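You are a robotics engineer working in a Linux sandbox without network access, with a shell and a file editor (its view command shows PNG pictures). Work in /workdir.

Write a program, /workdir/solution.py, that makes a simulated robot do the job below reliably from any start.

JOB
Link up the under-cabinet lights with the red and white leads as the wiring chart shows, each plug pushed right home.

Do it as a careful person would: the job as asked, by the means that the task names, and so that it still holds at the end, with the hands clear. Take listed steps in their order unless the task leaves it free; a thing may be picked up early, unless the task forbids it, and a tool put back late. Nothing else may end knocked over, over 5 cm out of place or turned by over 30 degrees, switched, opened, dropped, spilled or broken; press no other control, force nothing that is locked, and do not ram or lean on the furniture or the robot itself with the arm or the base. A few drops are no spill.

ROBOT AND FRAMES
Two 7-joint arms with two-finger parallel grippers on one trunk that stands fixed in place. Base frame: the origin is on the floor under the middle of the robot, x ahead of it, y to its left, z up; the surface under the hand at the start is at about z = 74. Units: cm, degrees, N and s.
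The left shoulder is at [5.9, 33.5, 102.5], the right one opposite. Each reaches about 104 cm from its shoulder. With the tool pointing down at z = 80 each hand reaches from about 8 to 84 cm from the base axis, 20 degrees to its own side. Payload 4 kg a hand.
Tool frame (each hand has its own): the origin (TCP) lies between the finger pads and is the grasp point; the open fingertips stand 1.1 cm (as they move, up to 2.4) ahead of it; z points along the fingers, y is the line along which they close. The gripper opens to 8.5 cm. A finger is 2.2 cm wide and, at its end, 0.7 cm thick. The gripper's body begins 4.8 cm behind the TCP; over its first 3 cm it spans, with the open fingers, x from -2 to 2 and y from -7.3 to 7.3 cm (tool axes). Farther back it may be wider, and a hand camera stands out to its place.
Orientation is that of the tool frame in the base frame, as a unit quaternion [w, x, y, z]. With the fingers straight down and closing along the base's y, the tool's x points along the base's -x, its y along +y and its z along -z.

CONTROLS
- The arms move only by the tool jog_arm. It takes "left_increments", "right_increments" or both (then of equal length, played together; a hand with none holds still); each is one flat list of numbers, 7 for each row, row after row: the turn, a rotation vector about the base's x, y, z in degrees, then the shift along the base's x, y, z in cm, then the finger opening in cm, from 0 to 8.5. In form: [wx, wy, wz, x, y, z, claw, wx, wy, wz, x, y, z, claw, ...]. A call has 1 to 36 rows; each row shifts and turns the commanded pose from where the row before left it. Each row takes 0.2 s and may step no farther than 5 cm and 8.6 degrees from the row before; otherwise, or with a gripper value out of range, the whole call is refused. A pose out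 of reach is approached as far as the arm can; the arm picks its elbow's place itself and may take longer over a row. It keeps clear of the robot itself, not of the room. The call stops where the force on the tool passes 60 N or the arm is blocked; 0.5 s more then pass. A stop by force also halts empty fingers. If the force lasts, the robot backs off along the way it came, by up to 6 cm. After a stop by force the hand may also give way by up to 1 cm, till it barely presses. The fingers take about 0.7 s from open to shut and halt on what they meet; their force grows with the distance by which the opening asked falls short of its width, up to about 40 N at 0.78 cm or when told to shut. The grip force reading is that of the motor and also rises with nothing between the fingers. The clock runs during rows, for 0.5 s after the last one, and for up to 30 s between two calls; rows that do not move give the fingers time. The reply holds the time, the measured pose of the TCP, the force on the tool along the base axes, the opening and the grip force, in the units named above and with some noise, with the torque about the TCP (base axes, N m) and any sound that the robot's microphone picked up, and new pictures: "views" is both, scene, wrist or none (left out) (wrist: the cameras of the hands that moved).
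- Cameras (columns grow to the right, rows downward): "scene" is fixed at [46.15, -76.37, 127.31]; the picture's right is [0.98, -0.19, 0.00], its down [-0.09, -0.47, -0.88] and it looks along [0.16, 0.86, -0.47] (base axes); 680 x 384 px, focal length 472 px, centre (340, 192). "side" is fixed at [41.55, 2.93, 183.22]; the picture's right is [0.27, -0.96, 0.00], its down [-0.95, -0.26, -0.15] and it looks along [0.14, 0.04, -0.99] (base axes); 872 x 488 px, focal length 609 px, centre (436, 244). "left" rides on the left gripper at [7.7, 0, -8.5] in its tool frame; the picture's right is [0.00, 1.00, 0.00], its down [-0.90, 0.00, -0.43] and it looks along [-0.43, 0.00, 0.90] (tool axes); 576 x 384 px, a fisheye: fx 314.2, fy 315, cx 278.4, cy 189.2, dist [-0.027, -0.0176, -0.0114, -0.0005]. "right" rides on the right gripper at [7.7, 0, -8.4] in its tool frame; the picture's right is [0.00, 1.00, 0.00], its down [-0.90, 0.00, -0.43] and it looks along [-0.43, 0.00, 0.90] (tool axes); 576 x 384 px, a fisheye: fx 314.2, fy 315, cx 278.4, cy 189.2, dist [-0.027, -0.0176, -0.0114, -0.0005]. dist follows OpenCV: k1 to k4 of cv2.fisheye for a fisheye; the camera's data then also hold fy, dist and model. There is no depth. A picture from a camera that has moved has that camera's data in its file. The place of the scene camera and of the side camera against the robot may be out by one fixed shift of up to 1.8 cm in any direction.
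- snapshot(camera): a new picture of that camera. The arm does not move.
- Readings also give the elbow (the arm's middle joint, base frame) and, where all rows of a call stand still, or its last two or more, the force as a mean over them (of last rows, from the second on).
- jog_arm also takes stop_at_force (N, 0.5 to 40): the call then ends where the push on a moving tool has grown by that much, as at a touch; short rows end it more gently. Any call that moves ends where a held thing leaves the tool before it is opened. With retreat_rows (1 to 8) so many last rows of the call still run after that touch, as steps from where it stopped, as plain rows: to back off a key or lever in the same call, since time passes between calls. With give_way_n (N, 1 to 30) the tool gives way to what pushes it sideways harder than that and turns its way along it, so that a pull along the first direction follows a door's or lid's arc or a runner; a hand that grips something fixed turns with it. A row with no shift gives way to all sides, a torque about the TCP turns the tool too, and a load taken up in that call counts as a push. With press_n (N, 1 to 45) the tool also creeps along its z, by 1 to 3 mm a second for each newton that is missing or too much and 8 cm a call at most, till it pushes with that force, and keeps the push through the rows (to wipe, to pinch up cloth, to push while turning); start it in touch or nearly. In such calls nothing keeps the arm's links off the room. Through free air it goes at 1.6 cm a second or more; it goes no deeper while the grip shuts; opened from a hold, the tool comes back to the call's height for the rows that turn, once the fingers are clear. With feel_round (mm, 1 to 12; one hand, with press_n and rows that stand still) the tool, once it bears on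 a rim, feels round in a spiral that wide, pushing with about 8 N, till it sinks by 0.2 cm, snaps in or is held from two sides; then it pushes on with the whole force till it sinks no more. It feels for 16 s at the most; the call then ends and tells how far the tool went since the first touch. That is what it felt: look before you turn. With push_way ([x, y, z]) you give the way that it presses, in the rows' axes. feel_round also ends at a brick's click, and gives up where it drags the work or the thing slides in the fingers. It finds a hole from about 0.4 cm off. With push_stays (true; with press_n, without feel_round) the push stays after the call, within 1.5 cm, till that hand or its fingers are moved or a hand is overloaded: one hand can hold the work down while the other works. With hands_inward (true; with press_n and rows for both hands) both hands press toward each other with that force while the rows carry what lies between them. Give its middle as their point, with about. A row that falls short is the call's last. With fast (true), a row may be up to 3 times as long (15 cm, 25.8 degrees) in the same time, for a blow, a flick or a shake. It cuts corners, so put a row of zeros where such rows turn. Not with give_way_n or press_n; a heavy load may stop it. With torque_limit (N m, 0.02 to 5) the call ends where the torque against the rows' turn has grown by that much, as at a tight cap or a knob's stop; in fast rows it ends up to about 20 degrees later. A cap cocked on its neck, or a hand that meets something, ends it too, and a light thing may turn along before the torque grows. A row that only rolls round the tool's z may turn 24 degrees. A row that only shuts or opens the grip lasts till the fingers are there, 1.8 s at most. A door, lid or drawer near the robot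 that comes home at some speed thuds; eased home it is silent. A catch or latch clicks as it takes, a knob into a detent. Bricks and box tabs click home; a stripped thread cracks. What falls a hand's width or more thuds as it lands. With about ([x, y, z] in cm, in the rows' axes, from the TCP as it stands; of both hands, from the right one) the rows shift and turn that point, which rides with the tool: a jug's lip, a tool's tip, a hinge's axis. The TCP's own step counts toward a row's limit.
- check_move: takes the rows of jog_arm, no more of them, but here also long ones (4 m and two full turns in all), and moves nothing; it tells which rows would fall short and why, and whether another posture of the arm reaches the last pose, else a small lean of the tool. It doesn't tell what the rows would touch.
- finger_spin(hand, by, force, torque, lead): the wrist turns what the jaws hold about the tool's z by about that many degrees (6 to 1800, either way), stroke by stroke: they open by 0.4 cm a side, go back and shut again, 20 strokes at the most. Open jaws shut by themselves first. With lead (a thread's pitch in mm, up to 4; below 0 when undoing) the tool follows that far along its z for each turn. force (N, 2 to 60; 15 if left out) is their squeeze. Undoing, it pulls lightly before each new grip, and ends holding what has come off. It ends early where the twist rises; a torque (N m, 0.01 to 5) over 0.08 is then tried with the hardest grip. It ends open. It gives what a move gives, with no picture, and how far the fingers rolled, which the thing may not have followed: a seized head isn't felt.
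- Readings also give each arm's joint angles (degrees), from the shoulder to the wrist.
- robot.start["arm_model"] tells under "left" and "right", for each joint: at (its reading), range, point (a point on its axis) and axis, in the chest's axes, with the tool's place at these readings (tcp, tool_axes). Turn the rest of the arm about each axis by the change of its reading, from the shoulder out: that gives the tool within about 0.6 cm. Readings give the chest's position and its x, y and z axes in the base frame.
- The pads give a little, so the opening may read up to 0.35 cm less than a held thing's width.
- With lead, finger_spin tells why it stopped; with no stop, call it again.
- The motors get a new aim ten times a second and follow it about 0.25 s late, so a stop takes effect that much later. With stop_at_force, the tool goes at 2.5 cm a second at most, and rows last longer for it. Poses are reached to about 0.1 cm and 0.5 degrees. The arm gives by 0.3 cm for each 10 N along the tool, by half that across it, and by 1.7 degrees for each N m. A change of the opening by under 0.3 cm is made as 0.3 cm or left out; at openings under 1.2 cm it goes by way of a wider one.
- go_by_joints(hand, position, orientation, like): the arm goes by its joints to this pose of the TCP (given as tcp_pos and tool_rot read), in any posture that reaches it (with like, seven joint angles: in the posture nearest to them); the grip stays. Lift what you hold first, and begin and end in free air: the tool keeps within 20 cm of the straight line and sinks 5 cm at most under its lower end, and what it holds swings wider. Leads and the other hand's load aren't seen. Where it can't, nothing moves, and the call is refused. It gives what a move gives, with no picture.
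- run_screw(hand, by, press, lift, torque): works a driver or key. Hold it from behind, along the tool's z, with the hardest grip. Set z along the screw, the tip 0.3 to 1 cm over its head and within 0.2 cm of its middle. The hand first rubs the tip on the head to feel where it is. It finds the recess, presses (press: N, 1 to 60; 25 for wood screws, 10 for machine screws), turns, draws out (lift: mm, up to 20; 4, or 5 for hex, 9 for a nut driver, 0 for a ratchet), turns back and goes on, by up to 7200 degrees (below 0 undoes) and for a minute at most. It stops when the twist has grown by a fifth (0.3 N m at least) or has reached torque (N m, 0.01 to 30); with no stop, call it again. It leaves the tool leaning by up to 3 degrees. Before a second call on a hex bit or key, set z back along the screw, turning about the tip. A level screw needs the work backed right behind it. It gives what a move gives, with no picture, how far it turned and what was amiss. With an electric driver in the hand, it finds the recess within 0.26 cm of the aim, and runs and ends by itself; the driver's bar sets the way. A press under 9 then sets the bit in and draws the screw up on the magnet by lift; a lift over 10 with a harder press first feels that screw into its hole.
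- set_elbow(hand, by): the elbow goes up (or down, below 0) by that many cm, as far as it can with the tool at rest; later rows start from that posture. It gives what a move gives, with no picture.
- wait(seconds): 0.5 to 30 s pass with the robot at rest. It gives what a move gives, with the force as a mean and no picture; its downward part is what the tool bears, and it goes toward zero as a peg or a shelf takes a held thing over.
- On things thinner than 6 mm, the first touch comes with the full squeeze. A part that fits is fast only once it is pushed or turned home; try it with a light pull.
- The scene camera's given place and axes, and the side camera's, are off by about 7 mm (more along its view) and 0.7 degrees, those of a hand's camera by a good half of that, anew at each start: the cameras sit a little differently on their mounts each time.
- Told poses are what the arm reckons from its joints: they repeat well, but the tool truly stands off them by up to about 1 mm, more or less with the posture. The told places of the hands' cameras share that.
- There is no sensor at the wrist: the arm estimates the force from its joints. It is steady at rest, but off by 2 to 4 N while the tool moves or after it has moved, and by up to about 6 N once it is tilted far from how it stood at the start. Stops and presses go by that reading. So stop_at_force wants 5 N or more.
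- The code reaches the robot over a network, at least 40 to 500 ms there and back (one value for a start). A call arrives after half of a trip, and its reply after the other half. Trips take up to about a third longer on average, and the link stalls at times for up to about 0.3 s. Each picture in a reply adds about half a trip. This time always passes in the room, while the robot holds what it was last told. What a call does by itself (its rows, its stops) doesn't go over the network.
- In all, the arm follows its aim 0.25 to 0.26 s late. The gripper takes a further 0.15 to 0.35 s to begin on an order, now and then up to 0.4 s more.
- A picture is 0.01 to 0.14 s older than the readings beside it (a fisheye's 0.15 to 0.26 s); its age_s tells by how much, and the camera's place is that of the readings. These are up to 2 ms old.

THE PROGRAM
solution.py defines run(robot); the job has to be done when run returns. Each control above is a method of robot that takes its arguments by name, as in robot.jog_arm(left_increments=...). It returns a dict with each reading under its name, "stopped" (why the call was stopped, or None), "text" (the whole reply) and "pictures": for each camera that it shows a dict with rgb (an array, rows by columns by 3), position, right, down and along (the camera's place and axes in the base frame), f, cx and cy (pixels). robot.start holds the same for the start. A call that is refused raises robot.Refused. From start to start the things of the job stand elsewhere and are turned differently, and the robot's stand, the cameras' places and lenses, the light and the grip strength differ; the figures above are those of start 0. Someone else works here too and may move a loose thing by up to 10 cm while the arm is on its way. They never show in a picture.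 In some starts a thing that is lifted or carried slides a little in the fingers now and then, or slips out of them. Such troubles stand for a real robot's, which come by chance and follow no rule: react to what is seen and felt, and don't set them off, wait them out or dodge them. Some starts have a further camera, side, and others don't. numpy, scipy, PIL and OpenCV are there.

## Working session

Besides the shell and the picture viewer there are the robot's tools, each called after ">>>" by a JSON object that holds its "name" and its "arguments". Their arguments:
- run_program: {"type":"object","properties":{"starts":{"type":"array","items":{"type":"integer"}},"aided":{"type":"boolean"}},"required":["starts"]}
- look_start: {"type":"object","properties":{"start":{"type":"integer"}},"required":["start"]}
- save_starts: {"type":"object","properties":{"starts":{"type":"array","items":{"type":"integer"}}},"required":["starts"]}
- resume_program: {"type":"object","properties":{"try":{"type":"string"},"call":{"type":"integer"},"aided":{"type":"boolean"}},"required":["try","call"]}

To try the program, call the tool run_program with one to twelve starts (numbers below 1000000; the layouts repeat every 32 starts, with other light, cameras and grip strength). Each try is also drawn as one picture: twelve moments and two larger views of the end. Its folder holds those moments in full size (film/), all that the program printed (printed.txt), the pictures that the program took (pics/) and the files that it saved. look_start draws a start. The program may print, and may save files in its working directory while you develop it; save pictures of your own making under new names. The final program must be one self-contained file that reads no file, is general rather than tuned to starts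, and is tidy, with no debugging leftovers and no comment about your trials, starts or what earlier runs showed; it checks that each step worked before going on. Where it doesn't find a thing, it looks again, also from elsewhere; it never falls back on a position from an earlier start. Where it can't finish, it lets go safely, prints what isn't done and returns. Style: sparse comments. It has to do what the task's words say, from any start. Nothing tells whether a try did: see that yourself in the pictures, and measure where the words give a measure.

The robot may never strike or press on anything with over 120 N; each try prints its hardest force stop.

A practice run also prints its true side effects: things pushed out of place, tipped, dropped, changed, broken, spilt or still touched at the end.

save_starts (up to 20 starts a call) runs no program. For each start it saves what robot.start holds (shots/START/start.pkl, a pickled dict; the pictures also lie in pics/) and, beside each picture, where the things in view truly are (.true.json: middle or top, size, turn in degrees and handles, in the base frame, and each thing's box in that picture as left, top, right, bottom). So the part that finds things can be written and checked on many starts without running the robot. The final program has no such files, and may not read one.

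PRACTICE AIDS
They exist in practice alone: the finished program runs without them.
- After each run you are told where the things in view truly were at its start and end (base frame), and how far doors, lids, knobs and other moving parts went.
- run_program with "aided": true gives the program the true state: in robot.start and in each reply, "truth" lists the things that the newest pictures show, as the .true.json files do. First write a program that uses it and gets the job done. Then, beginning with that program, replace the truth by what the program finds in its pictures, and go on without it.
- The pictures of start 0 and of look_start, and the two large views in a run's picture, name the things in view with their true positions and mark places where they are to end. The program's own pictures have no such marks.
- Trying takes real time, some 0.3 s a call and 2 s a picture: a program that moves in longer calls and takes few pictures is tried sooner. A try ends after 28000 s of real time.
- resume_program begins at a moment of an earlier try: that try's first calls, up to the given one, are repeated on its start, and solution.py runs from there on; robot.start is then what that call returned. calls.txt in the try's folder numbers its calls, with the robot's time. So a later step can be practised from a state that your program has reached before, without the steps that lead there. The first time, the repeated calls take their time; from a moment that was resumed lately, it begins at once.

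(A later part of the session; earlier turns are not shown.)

```bash
cd /workdir; cat src/h_job.py
```

```text
CAMERA = np.array([7.7, 0.0, -8.5])
# Camera stations for a survey: distance before the batten, height over the table, tilt.
STATIONS = ((30.0, 26.0, -8.0), (20.0, 25.0, -8.0), (10.0, 23.0, -6.0))
SAG = 0.1
# The length of cord that a turn back takes up; a tighter one springs open and flings the plug.
LOOP = 9.0
MOST_STEPS, MOST_REVIEWS = 80, 4


class Job:
    def __init__(self, robot):
        self.arms = {hand: Arm(robot, hand) for hand in SIDE}
        self.batten, self.sight, self.table = None, None, TABLE_GUESS
        self.loose, self.seated = [], {}
        self.surveys, self.reviews, self.checked = 0, 0, False

    # Getting about

    def route(self, arm, goal):
        safe = self.table + 11.0
        up = [shifted(p, (safe - p[2]) * UP) if p[2] < safe - 0.5 else None for p in (arm.aim, goal)]
        return [p for p in (*up, goal) if p is not None]

    def travel(self, arm, goal, **how):
        """Go over the leads to a pose. If a cord has caught on the fingers, give it slack, shake it off and go on."""
        for _ in range(3):
            start = shifted(arm.aim, max(self.table + 11 - arm.aim[2], 0) * UP)
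            arrived = arm.go(*self.route(arm, goal), **how)
            if not arm.reply['stopped']:
                break
            log('UNHOOK')
            slack = pose(self.batten.at(7, self.batten.offset(start[:3]), 7) if self.batten else start[:3])
            arm.go(*(pose(slack[:3], yaw * SIDE[arm.hand], 0, roll) for yaw, roll in ((0, 20), (60, 0), (0, -20), (0, 0))), claw=OPEN)
        return arrived

    def unwind(self, arm):
        """Bring an arm whose joints are near their limits into the usual posture, high over the table."""
        for x, y, z in ((44, 34, 34), (38, 44, 42), (50, 30, 44)):
            if arm.awkward():
                high = pose([x, y * SIDE[arm.hand], self.table + z], 20 * SIDE[arm.hand])
                arm.go(high)
                arm.change_posture(high)

    def park(self, arm):
        if not arm.parked:
            self.travel(arm, pose([50, 45 * SIDE[arm.hand], self.table + 21]))
            arm.parked = True

    def use(self, hand):
        self.park(self.arms['left' if hand == 'right' else 'right'])
        return self.arms[hand]

    # Looking

    def find_batten(self):
        for x, y, z in ((55, 22, 22), (50, 30, 28), (58, 16, 25)):
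            views = []
            for hand, arm in self.arms.items():
                self.travel(arm, pose([x, y * SIDE[hand], self.table + z]), claw=OPEN, look=True)
                views.append(arm.view())
            guesses = guess_batten(views)
            views = [view for hand in SIDE for view in self.socket_views(hand, guesses[0])] if guesses else []
            for guess in guesses:
                batten, mounts, counts = calibrate(views, guess)
                log('batten', batten.middle, batten.yaw, counts)
                if min(counts.values()) >= 18:
                    self.batten, self.table = batten, batten.table
                    for hand, arm in self.arms.items():
                        arm.mount = mounts[hand]
                    return True
        return False

    def socket_views(self, hand, batten):
        arm, side = self.use(hand), SIDE[hand]
        for back, aside, up, yaw, tilt, roll in ((7, 0, 4, 0, 15, 0), (9, 0, 7, 35, 15, 0), (9, 0, 7, -20, 15, 0),
                                                 (4, 0, 8, 0, -5, 0), (9, 0, 7, 0, 30, 0), (9, -3, 8, 0, 15, 20),
                                                 (9, 3, 8, 0, 15, -20)):
            arm.go(pose(batten.at(back, 2 + 18 * side + aside, up), batten.yaw + side * yaw, tilt, roll), look=True)
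            yield arm.view()

    def station(self, arm, back, along, height, tilt):
        """The pose that puts the camera there, turned outward and then drawn back until it is in easy reach."""
        for k in range(20):
            yaw = self.batten.yaw + SIDE[arm.hand] * min(10 * k, 80)
            camera = self.batten.at(back + 1.5 * max(k - 8, 0), along, height - SOCKET_HEIGHT)
            at = pose(camera - tool(yaw, tilt) @ CAMERA, yaw, tilt)
            if arm.ease(at) > 1.8:
                break
        return at

    def look(self, stations):
        """Take a picture from each station: distance before the batten, along it, height over the table, tilt."""
        sides = [self.batten.at(back, along)[1] for back, along, _, _ in stations]
        main = 'left' if np.mean(sides) > 0 else 'right'
        self.sight, outlines = None, []
        for hand in sorted(SIDE, key=lambda hand: hand == main):
            arm = self.arms[hand]
            own = [self.station(arm, *s) for s, y in zip(stations, sides) if (SIDE[main] * y > -9) == (hand == main)]
            if own and length(own[0][:2] - arm.aim[:2]) > length(own[-1][:2] - arm.aim[:2]):
                own.reverse()
            for goal in own:
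                self.travel(self.use(hand), goal, claw=OPEN, step=4.9, look=True)
                outlines.append(arm.outline(self.batten))
        self.sight = Sight(outlines, self.batten)
        log('SIGHT', len(outlines), snapshot(self))

    def survey(self, low=-44, high=44):
        """Look over a stretch of the table, from other places each time, and note the plugs; returns the doubtful ones."""
        self.surveys += 1
        spots = np.linspace(low - 11, high + 11, max(int((high - low + 22) / 5.0) + 1, 8))
        limits = np.array([-58, 58]) - self.batten.middle[1]
        stations = itertools.islice(itertools.cycle(STATIONS), self.surveys % 3, None)
        self.look([(back, along, *rest) for along, (back, *rest) in zip(np.clip(spots, *limits), stations)])
        return self.note(self.batten.at(33, low - 6), self.batten.at(0.5, high + 6))

    def inspect(self, plug):
        """Look closely at one plug; whether it was found again."""
        gap, along = self.batten.gap(plug.centre), self.batten.offset(plug.centre)
        stations = []
        for back, aside in ((2, -13), (12, -3), (3, 0), (-4, 5), (2, 13)):
            back = max(back, 8.5 - gap)
            stations.append((gap + back, along + aside, 22, max(np.degrees(np.arctan2(back, 22)) - 15, -15)))
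        self.look(stations)
        self.note(self.batten.at(gap + 5, along - 6), self.batten.at(max(gap - 6, 0.5), along + 6))
        return plug in self.loose and plug.fresh

    def note(self, corner, opposite):
        """Bring the lists of plugs up to date with those now seen between two corners; returns the doubtful ones."""
        for plug in [plug for plug in self.seated.values() if self.sight.lacks(plug)]:
            log('UNSEATED', plug.socket)
            self.unseat(plug)
        low, high = np.minimum(corner, opposite), np.maximum(corner, opposite)
        low[2], high[2] = self.table + 0.65, self.table + 6.5
        old, doubts = self.loose, self.sight.plugs(low, high, self.seated.values())
        found = [plug for plug, doubt in doubts.items() if doubt < 0.36 or any(plug.apart(was) < 0.8 for was in old)]
        gone = [self.sight.lacks(plug) for plug in old]
        costs = np.full((len(old), len(found)), 1e3)
        for (i, was), (j, now) in itertools.product(enumerate(old), enumerate(found)):
            if was.colour == now.colour and (gone[i] or was.apart(now) < 3):
                costs[i, j] = np.sqrt(was.apart(now) + 0.5)
        matches = {i: j for i, j in zip(*linear_sum_assignment(costs)) if costs[i, j] < 1e3}
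        self.loose = [plug for j, plug in enumerate(found) if j not in matches.values()]
        for i, plug in enumerate(old):
            plug.fresh = i in matches
            if plug.fresh:
                plug.put(found[matches[i]].centre, found[matches[i]].axes)
            if plug.fresh or not (gone[i] or any(other.distance(plug.centre) < 0.3 for other in found)):
                self.loose.append(plug)
        log('found', [(p.colour[0], *np.round([*p.centre[:2], p.centre[2] - self.table, p.yaw, p.cost], 2).tolist()) for p in sorted(found, key=lambda p: -p.centre[1])], 'gone', sum(gone), 'loose', len(self.loose), 'TALLY' if not self.tally() else '', 'doubtful', [(*np.round(p.centre[:2], 1).tolist(), round(float(d), 2)) for p, d in doubts.items() if p not in found])
        return [plug for plug in doubts if plug not in found]

    def seat(self, plug, name):
        home = seated_plug(self.batten, name)
        plug.put(home.centre, home.axes, sure=True)
        plug.socket, self.seated[name] = name, plug
        self.loose.remove(plug)

    def unseat(self, plug):
        self.loose.append(self.seated.pop(plug.socket))
        plug.socket, plug.fault, plug.presses = None, None, 0

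    def waiting(self):
        """The plugs that are in while the socket at the other end of their link is empty."""
        return [plug for name, plug in self.seated.items() if OTHER_END[name] not in self.seated]

    def missing(self, colour):
        known = [plug.colour for plug in (*self.loose, *self.seated.values())]
        return list(COLOUR.values()).count(colour) - known.count(colour)

    def tally(self):
        return not self.missing('red') and not self.missing('white')

    def pair(self, colour):
        ends = [plug for plug in self.loose + self.waiting() if plug.colour == colour]
        pair_up(ends, self.sight, self.loose)
        log('pairs', [(*np.round(p.centre[:2], 1).tolist(), ends.index(p.mate) if p.mate in ends else None, round(float(min(p.trust, 99)))) for p in ends])

    def take_stock(self):
        self.survey()
        for plug in self.survey() if not self.tally() else ():
            if self.missing(plug.colour) > 0:
                self.loose.append(plug)
        for colour in ('red', 'white'):
            self.pair(colour)

    def follow(self, colour):
        """Look over all unfinished leads of a colour and trace their cords."""
        alongs = [self.batten.offset(plug.centre) for plug in self.loose + self.waiting() if plug.colour == colour]
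        self.survey(min(alongs), max(alongs))
        if self.tally():
            self.pair(colour)
        else:
            self.take_stock()

    def review(self):
        """With every socket filled: whether each plug is home and each cord leads where the chart says."""
        self.reviews += 1
        self.look([(5, along, 23, -12) for along in np.arange(-42, 43, 6)])
        log('OUT', np.array([self.sight.stands_out(self.seated[name]) for name in SOCKETS]))
        for plug in list(self.seated.values()):
            if self.sight.lacks(plug):
                self.unseat(plug)
            elif self.sight.stands_out(plug) > (0.17 if plug.presses < 2 else 0.4):
                plug.fault = 'out'
        if self.loose:
            self.take_stock()
        if not self.complete():
            return False
        self.survey()
        for colour in ('red', 'white'):
            pair_up([plug for plug in self.seated.values() if plug.colour == colour], self.sight, [])
        log('WIRING', [(a, self.seated[a].mate.socket, round(float(min(self.seated[a].trust, 99)))) for _, a, b in CHART if a in self.seated and self.seated[a].mate])
        for _, first, second in CHART if self.complete() else ():
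            plug = self.seated[second]
            plug.fault = 'stray' if plug.mate.socket != first and plug.trust > 8 else None
        return self.complete()

    def complete(self):
        return len(self.seated) == len(SOCKETS) and not any(plug.fault for plug in self.seated.values())

    # Handling

    def take(self, grip, plug=None):
        """Come down and shut. With a plug: only if it still lies there, and whether it is held, with nothing else."""
        arm = self.use(grip.arm.hand)
        log('TAKE', arm.hand, grip.at, 'open', grip.opening, 'cost', grip.cost, 'lean', grip.lean, 'flip', grip.flip, 'slide' if grip.slide is not None else '')
        if not self.travel(arm, grip.above(), claw=grip.opening, look=True):
            return False
        if plug is not None:
            plug.misses += 1
            if not Sight([arm.outline(self.batten)], self.batten).shows(plug):
                log('NOT THERE')
                return False
        arm.go(grip.above(5.5), still=0)
        arm.go(grip.at, step=0.5, loaded=True, stop_at_force=10)
        if length(arm.pose[:3] - grip.at[:3]) < 0.3:
            arm.go(claw=SHUT, still=5, loaded=True)
            if plug is None or self.holds(arm) and (arm.width < PLUG_WIDTH + 0.22 or grip.cost < 0.6):
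                return True
            arm.go(claw=grip.opening, still=3, loaded=True)
        log('MISSED')
        arm.go(grip.above(), step=2)
        return False

    def pick_up(self, grip, plug):
        """Take a loose plug and draw its barrel out from under any cord that lies over it."""
        if not self.take(grip, plug):
            return False
        # A plug that rests on an edge is held across its corners, and its middle is as much higher as it is wider.
        grip.offset += max(self.table + grip.arm.width / 2 - plug.centre[2], 0) * UP @ grip.arm.axes
        if grip.slide is not None:
            grip.arm.go(shifted(grip.arm.aim, grip.slide), step=0.4, stop_at_force=10)
        return True

    def holds(self, arm):
        return PLUG_WIDTH - 0.22 < arm.width < 1.5 * PLUG_WIDTH

    def let_go(self, arm, opening=2.3):
        arm.go(claw=opening, still=4, loaded=True)
        arm.go(shifted(arm.aim, -2 * arm.axes[:, 2]), step=1, still=0, loaded=True)
        arm.go(shifted(arm.aim, -5 * arm.axes[:, 2]), step=2.5, still=2)

    def carry(self, grip, start, goal):
        """The way over the plugs that are in and over their cords."""
        height = self.table + 9.0 + min(0.12 * length(goal[:2] - start[:2]), 3.0) - grip.offset[2] + 2.2
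        out, back = (max(gap - self.batten.gap(p[:3]), 0) * self.batten.into for gap, p in ((6, start), (5.5, goal)))
        return [shifted(start, 1.5 * UP - out), shifted(start, (height - start[2]) * UP - out),
                shifted(goal, (height - goal[2]) * UP - back)]

    def before(self, grip, name, back):
        return grip.holding(self.batten.at(PLUG_LENGTH / 2 + back, SOCKETS[name], SAG), self.batten.yaw)

    def short_of_home(self, grip):
        return self.batten.gap(grip.held()) - PLUG_LENGTH / 2

    def push(self, grip, force):
        """Push the held plug straight in, up to a force, and ease off; whether it snapped home."""
        arm, into = grip.arm, self.batten.into
        if not self.holds(arm):
            return False
        arm.heard('snap')
        reach = self.short_of_home(grip) + 0.09 * force
        arm.go(shifted(arm.aim, reach * into), step=0.15, still=2, loaded=True, stop_at_force=force)
        if not arm.reply['stopped']:
            arm.go(shifted(arm.aim, ((arm.pose - arm.aim)[:3] @ into - 0.1) * into), step=0.5, still=2, loaded=True)
        log('pushed', force, self.short_of_home(grip))
        return arm.heard('snap')

    def feel(self, grip):
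        """Feel round for the hole, then set the plug straight again; whether it snapped home."""
        arm = grip.arm
        arm.go(still=2, loaded=True, press_n=11, feel_round=7, push_way=[float(value) for value in self.batten.into])
        log('FELT', self.short_of_home(grip))
        barrel = grip.held() + 2 * heading(arm.pose[3])
        arm.go(grip.holding(barrel - 2.05 * self.batten.into, self.batten.yaw), step=0.2, loaded=True)
        return arm.heard('snap')

    def plug_in(self, grip, name):
        """From just before a socket, push the held plug right home; whether it snapped in."""
        grip.arm.go(self.before(grip, name, 1.4), step=0.3, still=2)
        snapped = self.push(grip, 18)
        if not snapped and self.holds(grip.arm) and self.short_of_home(grip) > 0.7:
            snapped = self.feel(grip)
        return self.push(grip, 30) or snapped or self.push(grip, 40)

    def insert(self, grip, name):
        """Carry the held plug to a socket, unless it snags or slips on the way, and plug it in."""
        arm, ready = grip.arm, self.before(grip, name, 1.8)
        arrived = arm.go(*self.carry(grip, arm.aim, ready), ready, step=1.5, stop_at_force=12)
        log('SNAG' if not arrived else 'carried')
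        return arrived and self.holds(arm) and self.plug_in(grip, name)

    def take_seated(self, plug):
        """Grip a plug that is in a socket, squarely; the grip, or None."""
        self.inspect(plug)
        if plug.socket is None:
            return None
        standing = Plug(plug.colour, plug.centre - np.clip(self.sight.stands_out(plug), 0, 1) * plug.way, plug.axes)
        grips = plug_grips(standing, self.sight, [other for other in self.seated.values() if other is not plug], self.arms.values())
        square = [g for g in grips if abs(wrap(g.at[3] - plug.yaw)) < 1 and abs((g.at[:3] - plug.centre) @ self.batten.along) < 0.1]
        grip = self.first_in_reach(square, lambda grip: [shifted(grip.at, 2.2 * self.batten.into)])
        return grip if grip is not None and self.take(grip, standing) else None

    def redo(self, plug):
        """Push a plug that was tugged at or stands out right home; lay it down if it won't go or doesn't belong there."""
        log('REDO', plug.socket, plug.fault)
        fault, plug.fault = plug.fault, None
        plug.presses += fault == 'out'
        grip = self.take_seated(plug)
        if grip is None:
            return
        home = fault != 'stray' and (self.push(grip, 25) or fault == 'tugged')
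        if not home:
            grip.arm.go(shifted(grip.arm.aim, -3 * self.batten.into), step=0.2, loaded=True)
            home = not self.holds(grip.arm) or fault == 'out' and self.plug_in(grip, plug.socket)
        if home:
            self.let_go(grip.arm)
        else:
            self.unseat(plug)
            self.put_down(grip, plug, plug.centre - 7 * plug.way)

    def other_cords(self, plug):
        return [other.cord for other in self.loose if other.cord is not None and plug not in (other, other.mate)]

    def free_spots(self, plug, wish):
        """Places on the table for a plug, the best first: clear of other things and near the wished one."""
        backs, alongs = np.meshgrid(np.arange(7, 20.6, 1.5), np.arange(-42, 42.1, 1.5))
        spots = self.batten.at(backs.reshape(-1, 1), alongs.reshape(-1, 1), PLUG_WIDTH / 2 - SOCKET_HEIGHT)
        things = [other.spine for other in self.loose if other is not plug] + self.other_cords(plug)
        for name, other in self.seated.items():
            end = self.seated.get(OTHER_END[name])
            things.append(likely_cord(other, end) if end else other.tail - np.arange(14)[:, None] * other.way)
        room = cKDTree(np.concatenate(things + [[self.batten.middle]])[:, :2]).query(spots[:, :2])[0]
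        costs = 0.12 * length((spots - wish)[:, :2]) + np.maximum(5.5 - room, 0) ** 2 / 4 + 9 * (np.abs(spots[:, 1]) > 48)
        if plug.mate is not None:
            costs += np.maximum(length(spots - plug.mate.centre) - 26, 0)
        return spots[np.argsort(costs)]

    def put_down(self, grip, plug, wish):
        arm = grip.arm
        if self.holds(arm) and self.batten.gap(grip.held()) < 3.5:
            arm.go(shifted(arm.aim, -2 * self.batten.into), step=0.3, loaded=True)
        if self.holds(arm):
            goals = (grip.holding(spot, self.batten.yaw) for spot in self.free_spots(plug, wish)[:150:3])
            goals = (goal for goal in goals if arm.ease(goal) > 1 and arm.reaches(*self.carry(grip, arm.aim, goal), goal))
            goal = next(goals, grip.at if self.batten.gap(grip.at[:3]) > 4 else shifted(grip.at, -8 * self.batten.into - 3 * UP))
            log('PUT', goal)
            arm.go(*self.carry(grip, arm.aim, goal), shifted(goal, 2.5 * UP), step=1.5, stop_at_force=20)
            arm.go(shifted(arm.aim, (goal[2] - arm.aim[2]) * UP), step=0.4, loaded=True, stop_at_force=6)
        if self.holds(arm):
            plug.put(grip.held(), turn('z', arm.pose[3] - grip.flip), sure=True)
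        log('DROPPED' if not self.holds(arm) else 'down')
        self.let_go(arm, 3.0)

    def nudge(self, plug, grip, way):
        """Take a plug and slide it into the clear, without lifting it against the cords above it."""
        plug.nudges += 1
        log('NUDGE', plug.centre, way[-1][:3] - grip.at[:3], grip.cost)
        if self.take(grip, plug):
            grip.arm.go(*way, step=0.4, stop_at_force=9)
            plug.put(grip.held(), plug.axes, sure=True)
            self.let_go(grip.arm, 2.6)

    def pinches(self, plug, cord):
        return cord_grips(cord, self.sight, self.other_cords(plug), self.seated.values(), self.arms.values())

    def haul(self, grips, way):
        """Pinch a cord and take it along a way; whether that could be done."""
        grip = self.first_in_reach(grips, way)
        log('HAUL', grip and grip.cost, grip and way(grip)[-1])
        if grip is None or not self.take(grip):
            return False
        grip.arm.go(*way(grip), step=0.5, stop_at_force=10)
        self.let_go(grip.arm, 2.0)
        return True

    def drag(self, plug, trails):
        """Move a plug into the clear by its own cord: along the table, or the next time lifted."""
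        plug.drags, plug.misses = plug.drags + 1, 0
        way = heading(plug.yaw)
        shifts = (self.free_spots(plug, plug.centre - 5 * way) - plug.centre) * [1, 1, 0]
        fitting = (length(shifts) > 3.5) & (-shifts @ way > 0.45 * length(shifts))
        shift = shifts[fitting][0] if fitting.any() else -4 * way

        def pull(grip):
            trail = trails[grip] + length(plug.centre - plug.tail)
            end = plug.centre + shift * (1 + trail / length(shift))
            if plug.mate.socket:
                out = end - plug.mate.tail
                end = plug.mate.tail + out * np.clip((CORD_LENGTH - trails[grip] - LOOP) / length(out), 0.6, 1)
            end += max(self.batten.gap(end) - 26, 0) * self.batten.into
            goal = grip.holding(np.r_[end[:2], self.table + 0.8], np.degrees(np.arctan2(-shift[1], -shift[0])))
            goal[3] = grip.at[3] + np.clip(wrap(goal[3] - grip.at[3]), -30, 30)
            lift = 0.8 if plug.drags % 2 else min(trail + 1, 9)
            back = shifted(grip.at, lift * UP - 2.5 * heading(grip.at[3] - grip.flip))
            return [shifted(grip.at, 0.6 * UP), back, shifted(goal, max(lift, 2) * UP - 0.4 * lift * shift / length(shift)), goal]

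        log('DRAG', plug.centre, shift)
        if self.haul(trails, pull):
            plug.put(plug.centre + shift, plug.axes, sure=True)

    def reel_in(self, end):
        """Swing a cord in toward the batten, to bring into view the plug on its far end, which may hang off the table."""
        def swing(grip):
            out = (grip.at[:3] - end.tail) * [1, 1, 0]
            bearing = np.degrees(np.arccos(np.clip((self.batten.gap(end.tail) - 11) / length(out), -0.9, 0.9)))
            angle = (self.batten.yaw - np.copysign(bearing, end.centre[1])) % 360 - np.degrees(np.arctan2(out[1], out[0])) % 360
            return [shifted(grip.at, 0.9 * turn('z', part * angle) @ out - out + lift * UP) + pose(np.zeros(3), part * angle)
                    for part, lift in ((0, 3), (0.3, 6), (0.7, 6), (1, 4), (1, 1.5))]

        log('REEL', end.centre, end.cord[:41][-1])
        self.haul(self.pinches(end, end.cord[:41][::-1]), swing)

    def free(self, plug, grips):
        """Get a crowded plug clear, by its body or by its cord, whichever is easier to get at and less tried."""
        shift = clear_shift(plug, self.sight)
        slide = lambda grip: [shifted(grip.at, 0.3 * UP), shifted(grip.at, shift + 0.3 * UP), shifted(grip.at, shift)]
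        grip = self.first_in_reach(grips, slide)
        by_body = np.inf if grip is None else grip.cost + plug.nudges
        if by_body > 1.2:
            self.follow(plug.colour)
            if plug not in self.loose:
                return
            trails = {} if plug.cord is None else self.pinches(plug, plug.cord)
            by_cord = min((pinch.cost for pinch in trails), default=np.inf) + plug.drags + 0.8
            log('by body', by_body, 'by cord', by_cord)
            if by_cord <= by_body:
                self.drag(plug, trails)
                return
        self.nudge(plug, grip, slide(grip))

    def search(self, plug):
        """Look everywhere for a plug that wasn't found; if it still can't be seen, move its cord."""
        if plug in self.loose:
            plug.misses += 1
        self.take_stock()
        for end in self.loose + self.waiting():
            if end.cord is not None and (end.mate.colour is None or end.mate is plug and plug.misses > 1):
                self.reel_in(end)
                self.take_stock()
                break

    def first_in_reach(self, grips, beyond):
        """The best of these grips for which the arm can do the taking and the moves that follow."""
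        ranks = {}
        for grip in grips:
            ease = min(grip.arm.ease(at) for at in (grip.at, *beyond(grip)))
            if ease > 0.5:
                ranks[grip] = grip.cost + 0.2 * grip.arm.parked + 0.15 * max(2.5 - ease, 0)
        asked = set()
        for grip in sorted(ranks, key=ranks.get):
            kind = grip.arm, round(grip.at[3]), grip.lean
            if kind not in asked and len(asked) < 24:
                asked.add(kind)
                arm = self.use(grip.arm.hand)
                if arm.reaches(*self.route(arm, grip.above()), grip.at, *beyond(grip)):
                    return grip
        return None

    def connect(self, plug, name):
        """One go at getting a plug into a socket; where that can't be done at once, move it to a better place."""
        grips = plug_grips(plug, self.sight, self.seated.values(), self.arms.values()) if plug.misses < 2 else []
        log('CONNECT', name, plug.centre, plug.yaw, np.degrees(plug.way[2]), 'best', min((g.cost for g in grips), default=None), 'covered' if grips and grips[0].covered else '')
        clear = [grip for grip in grips if grip.cost + 2 * grip.covered < 1.2 + 0.5 * max(plug.nudges + plug.drags - 2, 0)]
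        to_socket = lambda grip: [*self.carry(grip, grip.at, self.before(grip, name, 1.8)), self.before(grip, name, -1.5)]
        direct = self.first_in_reach([grip for grip in clear if not grip.flip], to_socket)
        grip = direct or self.first_in_reach(clear, lambda grip: [])
        if grip is None:
            self.free(plug, grips)
        elif self.pick_up(grip, plug):
            if direct and self.insert(grip, name):
                self.let_go(grip.arm)
                self.seat(plug, name)
                log('SEATED', name, True)
                return
            wish, side = self.batten.at(13, SOCKETS[name]), SIDE[grip.arm.hand]
            wish[1] = side * max(side * wish[1], -6)
            self.put_down(grip, plug, plug.centre - 3 * plug.way if direct else wish)

    def step(self):
        log('STEP', save(self))
        if any(arm.tugged for arm in self.arms.values()):
            log('TUGGED')
            for plug in self.seated.values():
                plug.fault = plug.fault or 'tugged'
        for arm in self.arms.values():
            arm.tugged = False
        amiss = [plug for plug in self.seated.values() if plug.fault and (plug.fault != 'tugged' or not self.loose)]
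        if amiss:
            self.redo(amiss[0])
            return
        if self.complete():
            self.checked = self.review()
            return
        if self.waiting():
            self.follow(self.waiting()[0].colour)
        if self.waiting():
            plug, name = self.waiting()[0].mate, OTHER_END[self.waiting()[0].socket]
        else:
            plug, name = next_lead(self.loose, self.seated, self.batten)
        if plug in self.loose and self.inspect(plug):
            self.connect(plug, name)
        else:
            self.search(plug)

    def work(self):
        for arm in self.arms.values():
            self.unwind(arm)
        if not self.find_batten():
            print('The batten with the sockets was not found.')
            return
        self.take_stock()
        for _ in range(MOST_STEPS):
            if not self.checked and self.reviews < MOST_REVIEWS:
                self.step()

    def withdraw(self):
        for arm in self.arms.values():
            if arm.claw == SHUT:
                self.let_go(arm)
            self.park(arm)


def run(robot):
    job = Job(robot)
    try:
        job.work()
    except robot.Refused as refusal:
        print('A move was refused:', refusal)
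    job.withdraw()
    amiss = [name for name in SOCKETS if name not in job.seated or job.seated[name].fault]
    if job.checked:
        print('All seven leads are plugged in as the chart shows.')
    else:
        print('Not done: ' + ('the right plug is not home in ' + ', '.join(amiss) if amiss else 'the last check of the plugs'))
```

```bash
cd /workdir; cat src/a_base.py src/e_arm.py src/f_grasp.py src/z_dev.py
```

```text
"""Wire up the under-cabinet lights: find the batten and the leads with the hand cameras, then plug in each lead."""
import functools
import itertools

import cv2
import numpy as np
from scipy import ndimage
from scipy.optimize import least_squares, linear_sum_assignment
from scipy.spatial import cKDTree
from scipy.spatial.transform import Rotation

# Sockets from left to right, with their distance along the batten from its middle (cm).
SOCKETS = {
    'driver OUT': 33.95, 'sensor IN': 28.25, 'sensor OUT': 24.65, 'dimmer IN': 19.45, 'dimmer OUT': 15.85,
    'light A': 9.25, 'light B': 1.25, 'splitter 1': -5.15, 'splitter 2': -8.75, 'splitter IN': -12.35,
    'splitter 3': -15.95, 'splitter 4': -19.55, 'light C': -25.95, 'light D': -33.95,
}
SOCKET_HEIGHT = 4.1
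LABEL_HEIGHT, LABEL_WIDTH, LABEL_PROUD = 1.6, 2.8, 0.35
TABLE_GUESS = 74.0

UP = np.array([0.0, 0.0, 1.0])
DOWN = np.diag([-1.0, 1.0, -1.0])
SIDE = {'left': 1, 'right': -1}


def turn(axis, degrees):
    return Rotation.from_euler(axis, degrees, degrees=True).as_matrix()


def tool(yaw, tilt=0.0, roll=0.0):
    """Fingers down, leaning forward by tilt, with the camera behind them as seen along yaw."""
    return turn('z', yaw) @ turn('x', roll) @ turn('y', -tilt) @ DOWN


def heading(yaw):
    return np.array([np.cos(np.radians(yaw)), np.sin(np.radians(yaw)), 0.0])


def wrap(degrees):
    return (degrees + 180.0) % 360.0 - 180.0


def length(v):
    return np.linalg.norm(v, axis=-1)


class View:
    """A fisheye picture of a hand camera; mount is the correction of its told place."""

    def __init__(self, picture, hand, mount):
        self.rgb = np.ascontiguousarray(picture['rgb'])
        self.hand = hand
        self.size = np.array(self.rgb.shape[1::-1])
        self.focal = np.array([picture['f'], picture.get('fy', picture['f'])])
        self.centre = np.array([picture['cx'], picture['cy']])
        self.dist = np.array(picture.get('dist', np.zeros(4)))
        u, _, v = np.linalg.svd(np.array([picture['right'], picture['down'], picture['along']], float))
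        self.told = np.array(picture['position'], float), u @ v
        self.remount(mount)

    def remount(self, mount):
        place, axes = self.told
        self.axes = Rotation.from_rotvec(mount[:3]).as_matrix() @ axes
        self.place = place + mount[3:] @ axes

    def bend(self, angle):
        a2, k = angle * angle, self.dist
        return angle * (1 + a2 * (k[0] + a2 * (k[1] + a2 * (k[2] + a2 * k[3]))))

    def project(self, points):
        q = (np.asarray(points, float) - self.place) @ self.axes.T
        r = np.hypot(q[..., 0], q[..., 1]) + 1e-9
        angle = np.arctan2(r, q[..., 2])
        radius = np.where(angle < 1.15, self.bend(angle), 9.0)
        return q[..., :2] * (radius / r)[..., None] * self.focal + self.centre

    def ray(self, pixels):
        a = (np.asarray(pixels, float) - self.centre) / self.focal
        r = length(a) + 1e-9
        angles = np.linspace(0, 1.25, 1000)
        angle = np.interp(r, self.bend(angles), angles)
        return np.concatenate([a * (np.sin(angle) / r)[..., None], np.cos(angle)[..., None]], -1) @ self.axes

    def inside(self, pixels, margin=2):
        within = ((pixels > margin) & (pixels < self.size - 1 - margin)).all(-1)
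        return within & (length((pixels - self.centre) / self.focal) < 0.97)


def sample(image, pixels):
    """Bilinear look-up at an array of pixel positions of any shape."""
    flat = np.asarray(pixels, np.float32).reshape(-1, 2)
    count = len(flat)
    flat = np.concatenate([flat, np.zeros((-count % 512 or 512, 2), np.float32)]).reshape(-1, 512, 2)
    values = cv2.remap(image, flat, None, cv2.INTER_LINEAR, borderMode=cv2.BORDER_CONSTANT)
    return values.reshape((-1,) + image.shape[2:])[:count].reshape(np.shape(pixels)[:-1] + image.shape[2:])


def peak(before, at, after):
    return 0.5 * (before - after) / min(before - 2 * at + after, -1e-9)




OPEN, SHUT = 8.5, 0.0
# Joint angles of either arm, with the elbow up and out, that leave it room to move over the table.
POSTURE = (-38.0, 26.0, -58.0, 86.0, 22.0, 82.0, 140.0)


def pose(point, yaw=0.0, tilt=0.0, roll=0.0):
    return np.r_[point, yaw, tilt, roll]


def shifted(start, shift):
    return start + np.r_[shift, 0, 0, 0]


def own_yaw(hand, yaw):
    """The same heading within the wrist's range, which lies mostly to the hand's own side."""
    return wrap(yaw - 70 * SIDE[hand]) + 70 * SIDE[hand]


class Arm:
    """Poses are x, y, z, yaw, tilt, roll; aim is the commanded one, from which the next increments count."""

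    def __init__(self, robot, hand):
        self.robot, self.hand = robot, hand
        self.mount, self.claw, self.parked, self.tugged, self.sounds = np.zeros(6), OPEN, False, False, ''
        model = robot.start['arm_model'][hand]
        shoulder, elbow, wrist = np.array(model['point'])[1::2]
        self.shoulder = robot.start['chest position'] + shoulder @ np.array(robot.start['chest axes'])
        self.span, self.hand_length = length(elbow - shoulder) + length(wrist - elbow), length(wrist - model['tcp'])
        self.read(robot.start)
        self.aim = self.pose

    def read(self, reply):
        self.reply = reply
        w, x, y, z = reply[self.hand + '_tool_rot']
        self.axes = Rotation.from_quat([x, y, z, w]).as_matrix()
        yaw, roll, tilt = Rotation.from_matrix(self.axes @ DOWN).as_euler('ZXY', degrees=True)
        self.pose = pose(reply[self.hand + '_tcp_pos'], own_yaw(self.hand, yaw), -tilt, roll)
        self.width = reply[self.hand + '_gripper_width']
        self.force = np.array(reply[self.hand + '_ft_force'])

    def rows(self, poses, step, swing):
        rows, last = [], self.aim
        for goal in poses:
            count = int(max(length(goal[:3] - last[:3]) / step, np.abs(goal[3:] - last[3:]).sum() / swing)) + 1
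            for here in np.linspace(last, goal, count + 1)[1:]:
                spin = Rotation.from_matrix(tool(*here[3:]) @ tool(*last[3:]).T).as_rotvec(degrees=True)
                rows.append([*spin, *(here[:3] - last[:3]), self.claw])
                last = here
        return rows

    def flat(self, rows):
        return {self.hand + '_increments': [float(value) for row in rows for value in row]}

    def ease(self, at):
        """Roughly how many cm a pose lies within reach, by the stretch of the arm and the turn of the wrist."""
        out = at[:3] - self.hand_length * tool(*at[3:])[:, 2] - self.shoulder
        slack, side = self.span - length(out), SIDE[self.hand]
        least_yaw = side * np.degrees(np.arctan2(out[1], out[0])) - 11 * np.sqrt(max(slack, 0))
        return min(slack, (side * at[3] - least_yaw) / 6 + 0.5, (205 - side * at[3]) / 6)

    def reaches(self, *poses):
        try:
            return 'every row is in reach' in self.robot.check_move(**self.flat(self.rows(poses, 25, 45)))['text']
        except self.robot.Refused:
            return False

    def go(self, *poses, claw=None, step=4.0, still=1, look=False, loaded=False, **how):
        """Move through the poses; False if the move was stopped or fell short."""
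        self.claw = self.claw if claw is None else claw
        self.parked = False
        rows = self.rows(poses, step, 7.5) + [[0] * 6 + [self.claw]] * (4 if look else still)
        while rows:
            now, rows = rows[:36], rows[36:]
            self.read(self.robot.jog_arm(**self.flat(now), views='wrist' if look else 'none', **how))
            self.sounds += ''.join(line for line in self.reply['text'].splitlines() if line.startswith('heard'))
            if self.reply['stopped']:
                break
        goal = poses[-1] if poses else self.aim
        off = max(length(self.pose[:3] - goal[:3]), 0.15 * np.abs(self.pose[3:] - goal[3:]).max())
        log(self.hand, 'go', goal, 'off', self.pose - goal, 'F', self.force, 'w', self.width, how or '', [l[:110] for l in self.reply['text'].splitlines() if not l.startswith(('left_', 'right_', 'chest', 'time', 'left joints', 'right joints', 'Pictures', 'stops so'))] or '')
        self.tugged |= not loaded and bool(self.reply['stopped'] or length(self.force) > 9)
        lost = self.reply['stopped'] or 'press_n' in how or (not loaded and off > (0.06 if look or still > 1 else 0.3))
        self.aim = self.pose if lost else goal
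        return not self.reply['stopped'] and off < 0.5

    def awkward(self):
        return np.abs(np.subtract(self.reply[self.hand + '_joint angles'], POSTURE)).max() > 60

    def change_posture(self, at):
        x, y, z, w = Rotation.from_matrix(tool(*at[3:])).as_quat().tolist()
        try:
            self.read(self.robot.go_by_joints(hand=self.hand, position=at[:3].tolist(), orientation=[w, x, y, z], like=list(POSTURE)))
        except self.robot.Refused as refusal:
            print('The', self.hand, 'arm could not change its posture:', refusal)
        log('POSTURE', self.hand, self.reply[self.hand + '_joint angles'], self.pose - at, self.reply['stopped'], self.reply['time'])
        self.aim = self.pose

    def view(self):
        picture = self.reply['pictures'].get(self.hand) or self.robot.snapshot(camera=self.hand)['pictures'][self.hand]
        return View(picture, self.hand, self.mount)

    def outline(self, batten):
        return Outline(self.view(), batten, self.pose[:3], self.axes, self.width)

    def heard(self, sound):
        """Whether this sound came since it was last asked for."""
        came, self.sounds = sound in self.sounds, self.sounds.replace(sound, '')
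        return came


VOXEL = 0.15


def within_gripper(points, at, opening, margin=0.0, inner=0.0):
    """Which points the gripper meets as it comes down to a pose and shuts to an inner half width."""
    x, y, z = ((points - at[:3]) @ tool(*at[3:])).T
    rise = fingertip(opening) - z
    wide = opening / 2 + np.interp(rise, [0.6, 0.7, 3.8, 4.2, 10], [0.7, 1.35, 1.35, 3.1, 5.6])
    deep = np.interp(rise, [3.7, 4.1, 11, 12], [1.1, 2.0, 2.0, 5.0])
    fingers = (rise > -margin) & (np.abs(x) < deep + margin) & (np.abs(y) < wide + margin) & ((np.abs(y) > inner) | (rise > 6))
    return fingers | ((rise > 8) & (x > 0) & (x < 10.5) & (np.abs(y) < 3))


def fixtures(batten, seated, near):
    """Points on the batten, the chart behind it and the plugs that are in, around a place."""
    along = (near - batten.middle) @ batten.along + np.arange(-14, 14, 0.3)
    profile = [(LABEL_PROUD, up) for up in np.arange(-4, -1, 0.5)] + [(0, up) for up in np.arange(-1, 1.4, 0.4)]
    profile += [(-back, 1.3) for back in np.arange(0.5, 8, 0.5)] + [(-9, up) for up in np.arange(0, 26, 1.0)]
    points = [batten.at(back, along[:, None], up) for back, up in profile]
    body = box_points((-3.0, -0.65, -0.65), (1.3, 0.65, 0.65), (12, 4, 3))
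    return np.concatenate(points + [plug.centre + body @ plug.axes.T for plug in seated])


class Grip:
    """A way to take something: offset is where it then sits in the tool frame, level when the tool's tilt is lean.

    slide draws a barrel out from under a cord; covered means that a cord overhead would come between the fingers.
    """

    def __init__(self, arm, at, opening, cost, point, lean=0, flip=0, slide=None, covered=False):
        self.arm, self.opening, self.cost, self.lean, self.flip = arm, opening, cost, lean, flip
        self.slide, self.covered = slide, covered
        self.at = pose(at[:3], own_yaw(arm.hand, at[3]), at[4])
        self.offset = (point - at[:3]) @ tool(*at[3:]) * [1, 0, 1]

    def above(self, height=7.0):
        return shifted(self.at, -height * tool(*self.at[3:])[:, 2])

    def holding(self, point, yaw):
        """The pose that puts what is held at a point, heading along yaw."""
        yaw = own_yaw(self.arm.hand, yaw + self.flip)
        return pose(point - tool(yaw, self.lean) @ self.offset, yaw, self.lean)

    def held(self):
        return self.arm.pose[:3] + self.arm.axes @ self.offset


def solid_near(sight, centre, radius, depth=0.03):
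    table = sight.batten.table
    spans = (np.arange(c - radius, c + radius, VOXEL) for c in centre[:2])
    grid = np.stack(np.meshgrid(*spans, np.arange(table + 0.15, max(table + 7, centre[2] + 3), VOXEL)), -1)
    return sight.solid(grid.reshape(-1, 3), depth)


def crowding(points, at, opening, inner):
    """The volume that the fingers would meet, and a little for what they would pass closely."""
    close = points[within_gripper(points, at, opening, 0.3, inner)]
    return VOXEL ** 3 * (within_gripper(close, at, opening, 0.0, inner).sum() + 0.1 * len(close))


def plug_grips(plug, sight, seated, arms):
    """Ways to take a plug by its sides, with a cost that is over 1 where something lies in the way."""
    table, pitch = sight.batten.table, np.degrees(np.arcsin(plug.way[2]))
    fixed = fixtures(sight.batten, seated, plug.centre)
    others = solid_near(sight, plug.centre, 5.0)
    ahead, beside, over = ((others - plug.centre) @ turn('z', plug.yaw)).T
    foreign = (plug.distance(others) > 0.3) & (np.abs(beside) > 0.9)
    hooked = (foreign & (np.abs(ahead - 2) < 1) & (np.abs(beside) < 1.6) & (over > 0.05)).sum() > 3
    slide = 0.2 * UP - 2.4 * heading(plug.yaw) if hooked and sight.batten.gap(plug.tail - 2.4 * plug.way) > 2 else None
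    overhead = (np.abs(ahead) < 3) & (np.abs(beside) < 0.9) & (over > np.where(np.abs(ahead) < 1.5, 2.4, 1.4))
    covered = VOXEL ** 3 * overhead.sum() > 0.3
    others, grips = others[foreign], []
    for flip, skew, lean, (clear, ignored), (back, aside, play) in itertools.product(
            (0, 180), (0, -12, 12, -24, 24), (7, 0, 15, 24), ((0.2, 0.25), (0.42, 0.78)),
            ((0.3, 0, 0.65), (0.3, 0, 0.35), (0.3, 0.25, 0.55), (0.3, -0.25, 0.55), (0.9, 0, 0.35), (0.0, 0, 0.35))):
        tilt = lean + (-pitch if flip else pitch)
        opening = PLUG_WIDTH / np.cos(np.radians(skew)) + 2.2 * np.tan(np.radians(abs(skew))) + 2 * play
        tip = plug.centre - back * plug.way + aside * heading(plug.yaw + 90)
        tip[2] = max(tip[2] - 0.35, table + clear + 1.1 * abs(np.sin(np.radians(tilt))))
        axes = tool(plug.yaw + flip + skew, tilt)
        at = pose(tip - fingertip(PLUG_WIDTH) * axes[:, 2], plug.yaw + flip + skew, tilt)
        if abs(tilt) > 40 or within_gripper(fixed, at, opening, 0.2).any():
            continue
        cost = 12 * crowding(others[others[:, 2] > table + ignored], at, opening, 0.0)
        cost += 0.008 * (abs(skew) + abs(lean - 7)) + 0.0005 * abs(skew) * lean
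        cost += 0.1 * (0.65 - play) + 0.15 * abs(back - 0.3) + 0.03 * (clear > 0.3)
        grips += [Grip(arm, at, opening, cost, plug.centre, lean, flip, slide, covered) for arm in arms]
    return grips


def clear_shift(plug, sight):
    """A short shift along the table that takes a plug out from among the things round it."""
    others = solid_near(sight, plug.centre, 9.5)
    ahead, beside, over = ((others - plug.centre) @ turn('z', plug.yaw)).T
    foreign = (np.abs(beside) > 0.9) | (np.abs(ahead) > 4.5) | (over > np.where(np.abs(ahead) < 1.5, 2.4, 1.4))
    ahead, beside, low = ahead[foreign], beside[foreign], over[foreign] < 0.7
    costs = {}
    for forward, aside in itertools.product(np.arange(-6, 2.1, 0.5), np.arange(-6, 6.1, 0.5)):
        shift = turn('z', plug.yaw) @ [forward, aside, 0]
        if length(shift) > 2.4 and 4.5 < sight.batten.gap(plug.centre + shift) < 26:
            near = lambda part, room: (np.abs(ahead - part * forward) < room) & (np.abs(beside - part * aside) < room)
            met = near(1, 2.4).sum() + 0.3 * near(1, 3.2).sum() + (low & near(0.5, 1.6)).sum()
            costs[tuple(shift)] = VOXEL ** 3 * met + 0.06 * length(shift)
    return np.array(min(costs, key=costs.get, default=-4 * sight.batten.into))


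def cord_grips(cord, sight, cords, seated, arms):
    """Ways to pinch a cord near its beginning, each with the length of cord up to the fingers."""
    table, grips = sight.batten.table, {}
    cords = np.concatenate([np.empty((0, 3)), *cords])
    for index in range(2, min(len(cord) - 3, 44), 2):
        point, way = cord[index], cord[index - 2] - cord[index + 2]
        if sight.batten.gap(point) > 29 or abs(way[2]) > 0.6 * length(way):
            continue
        others, fixed = solid_near(sight, point, 3.3), fixtures(sight.batten, seated, point)
        own = np.concatenate([np.linspace(a, b, 4) for a, b in zip(cord, cord[1:index + 10])])
        others = others[cKDTree(own * [1, 1, 0.6]).query(others * [1, 1, 0.6])[0] > 0.42]
        for flip, skew, opening in itertools.product((0, 180), (0, -20, 20), (2.0, 1.5)):
            yaw = np.degrees(np.arctan2(way[1], way[0])) + flip + skew
            at = pose([*point[:2], max(point[2] - 0.4, table + 0.05) + fingertip(0)], yaw)
            if within_gripper(fixed, at, opening, 0.2).any():
                continue
            cost = 12 * crowding(others, at, opening, -1.0) + 0.5 * within_gripper(cords, at, opening, 0.1, -1.0).sum()
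            cost += 0.03 * index + 0.01 * abs(skew) + 0.2 * (2.0 - opening)
            grips.update({Grip(arm, at, opening, cost, point, flip=flip): index * CORD_STEP for arm in arms})
    return grips


import pickle as _pk, time as _tm
class _Rec:
    """Development only: records every call."""
    def __init__(s, robot):
        s._r = robot; s.start = robot.start; s.Refused = robot.Refused; s._f = open('rec.pkl', 'wb'); s.n = 0; s.t = 0
        s._put('start', {}, robot.start)
    def _put(s, name, k, r):
        if isinstance(r, dict):
            r = dict(r); r['pictures'] = {c: {a: b for a, b in p.items() if a != 'rgb'} for c, p in (r.get('pictures') or {}).items()}
        _pk.dump((s.n, name, k, r), s._f); s._f.flush()
    def __getattr__(s, name):
        def call(**k):
            s.n += 1
            try: r = getattr(s._r, name)(**k)
            except s.Refused as e:
                s._put(name, k, 'refused: %s' % e); raise
            s._put(name, k, r); s.t = r.get('time', s.t); return r
        return call
_log = open('log.txt', 'w'); _rec = None
def log(*a):
    print('[%s %.0f]' % (_rec.n, _rec.t), *[np.round(x, 2).tolist() if isinstance(x, (np.ndarray, float, np.floating)) else x for x in a], file=_log, flush=True)
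def snapshot(job):
    import copy
    _pk.dump((_rec.n, [(o.view.told[0], o.view.hand) for o in job.sight.outlines], np.r_[job.batten.middle, job.batten.yaw], {h: a.mount for h, a in job.arms.items()},
              [(p.colour, p.centre, p.axes, p.socket) for p in (*job.loose, *job.seated.values())]), _sf); _sf.flush()
    return ''
_sf = open('sights.pkl', 'wb')
_jf = open('jobs.pkl', 'wb')
def save(job):
    plugs = [*job.loose, *job.seated.values()]
    rows = [{k: (plugs.index(v) if v in plugs else None) if k == 'mate' else v for k, v in p.__dict__.items()} for p in plugs]
    arms = {h: {k: v for k, v in a.__dict__.items() if k not in ('robot', 'reply')} for h, a in job.arms.items()}
    _pk.dump((_rec.n, rows, arms, np.r_[job.batten.middle, job.batten.yaw], job.surveys), _jf); _jf.flush()
    return ''
_run = run
def run(robot):
    global _rec
    _rec = _Rec(robot)
    try: _run(_rec)
    except Exception:
        import traceback; log(traceback.format_exc()); print(traceback.format_exc()[-600:])
```

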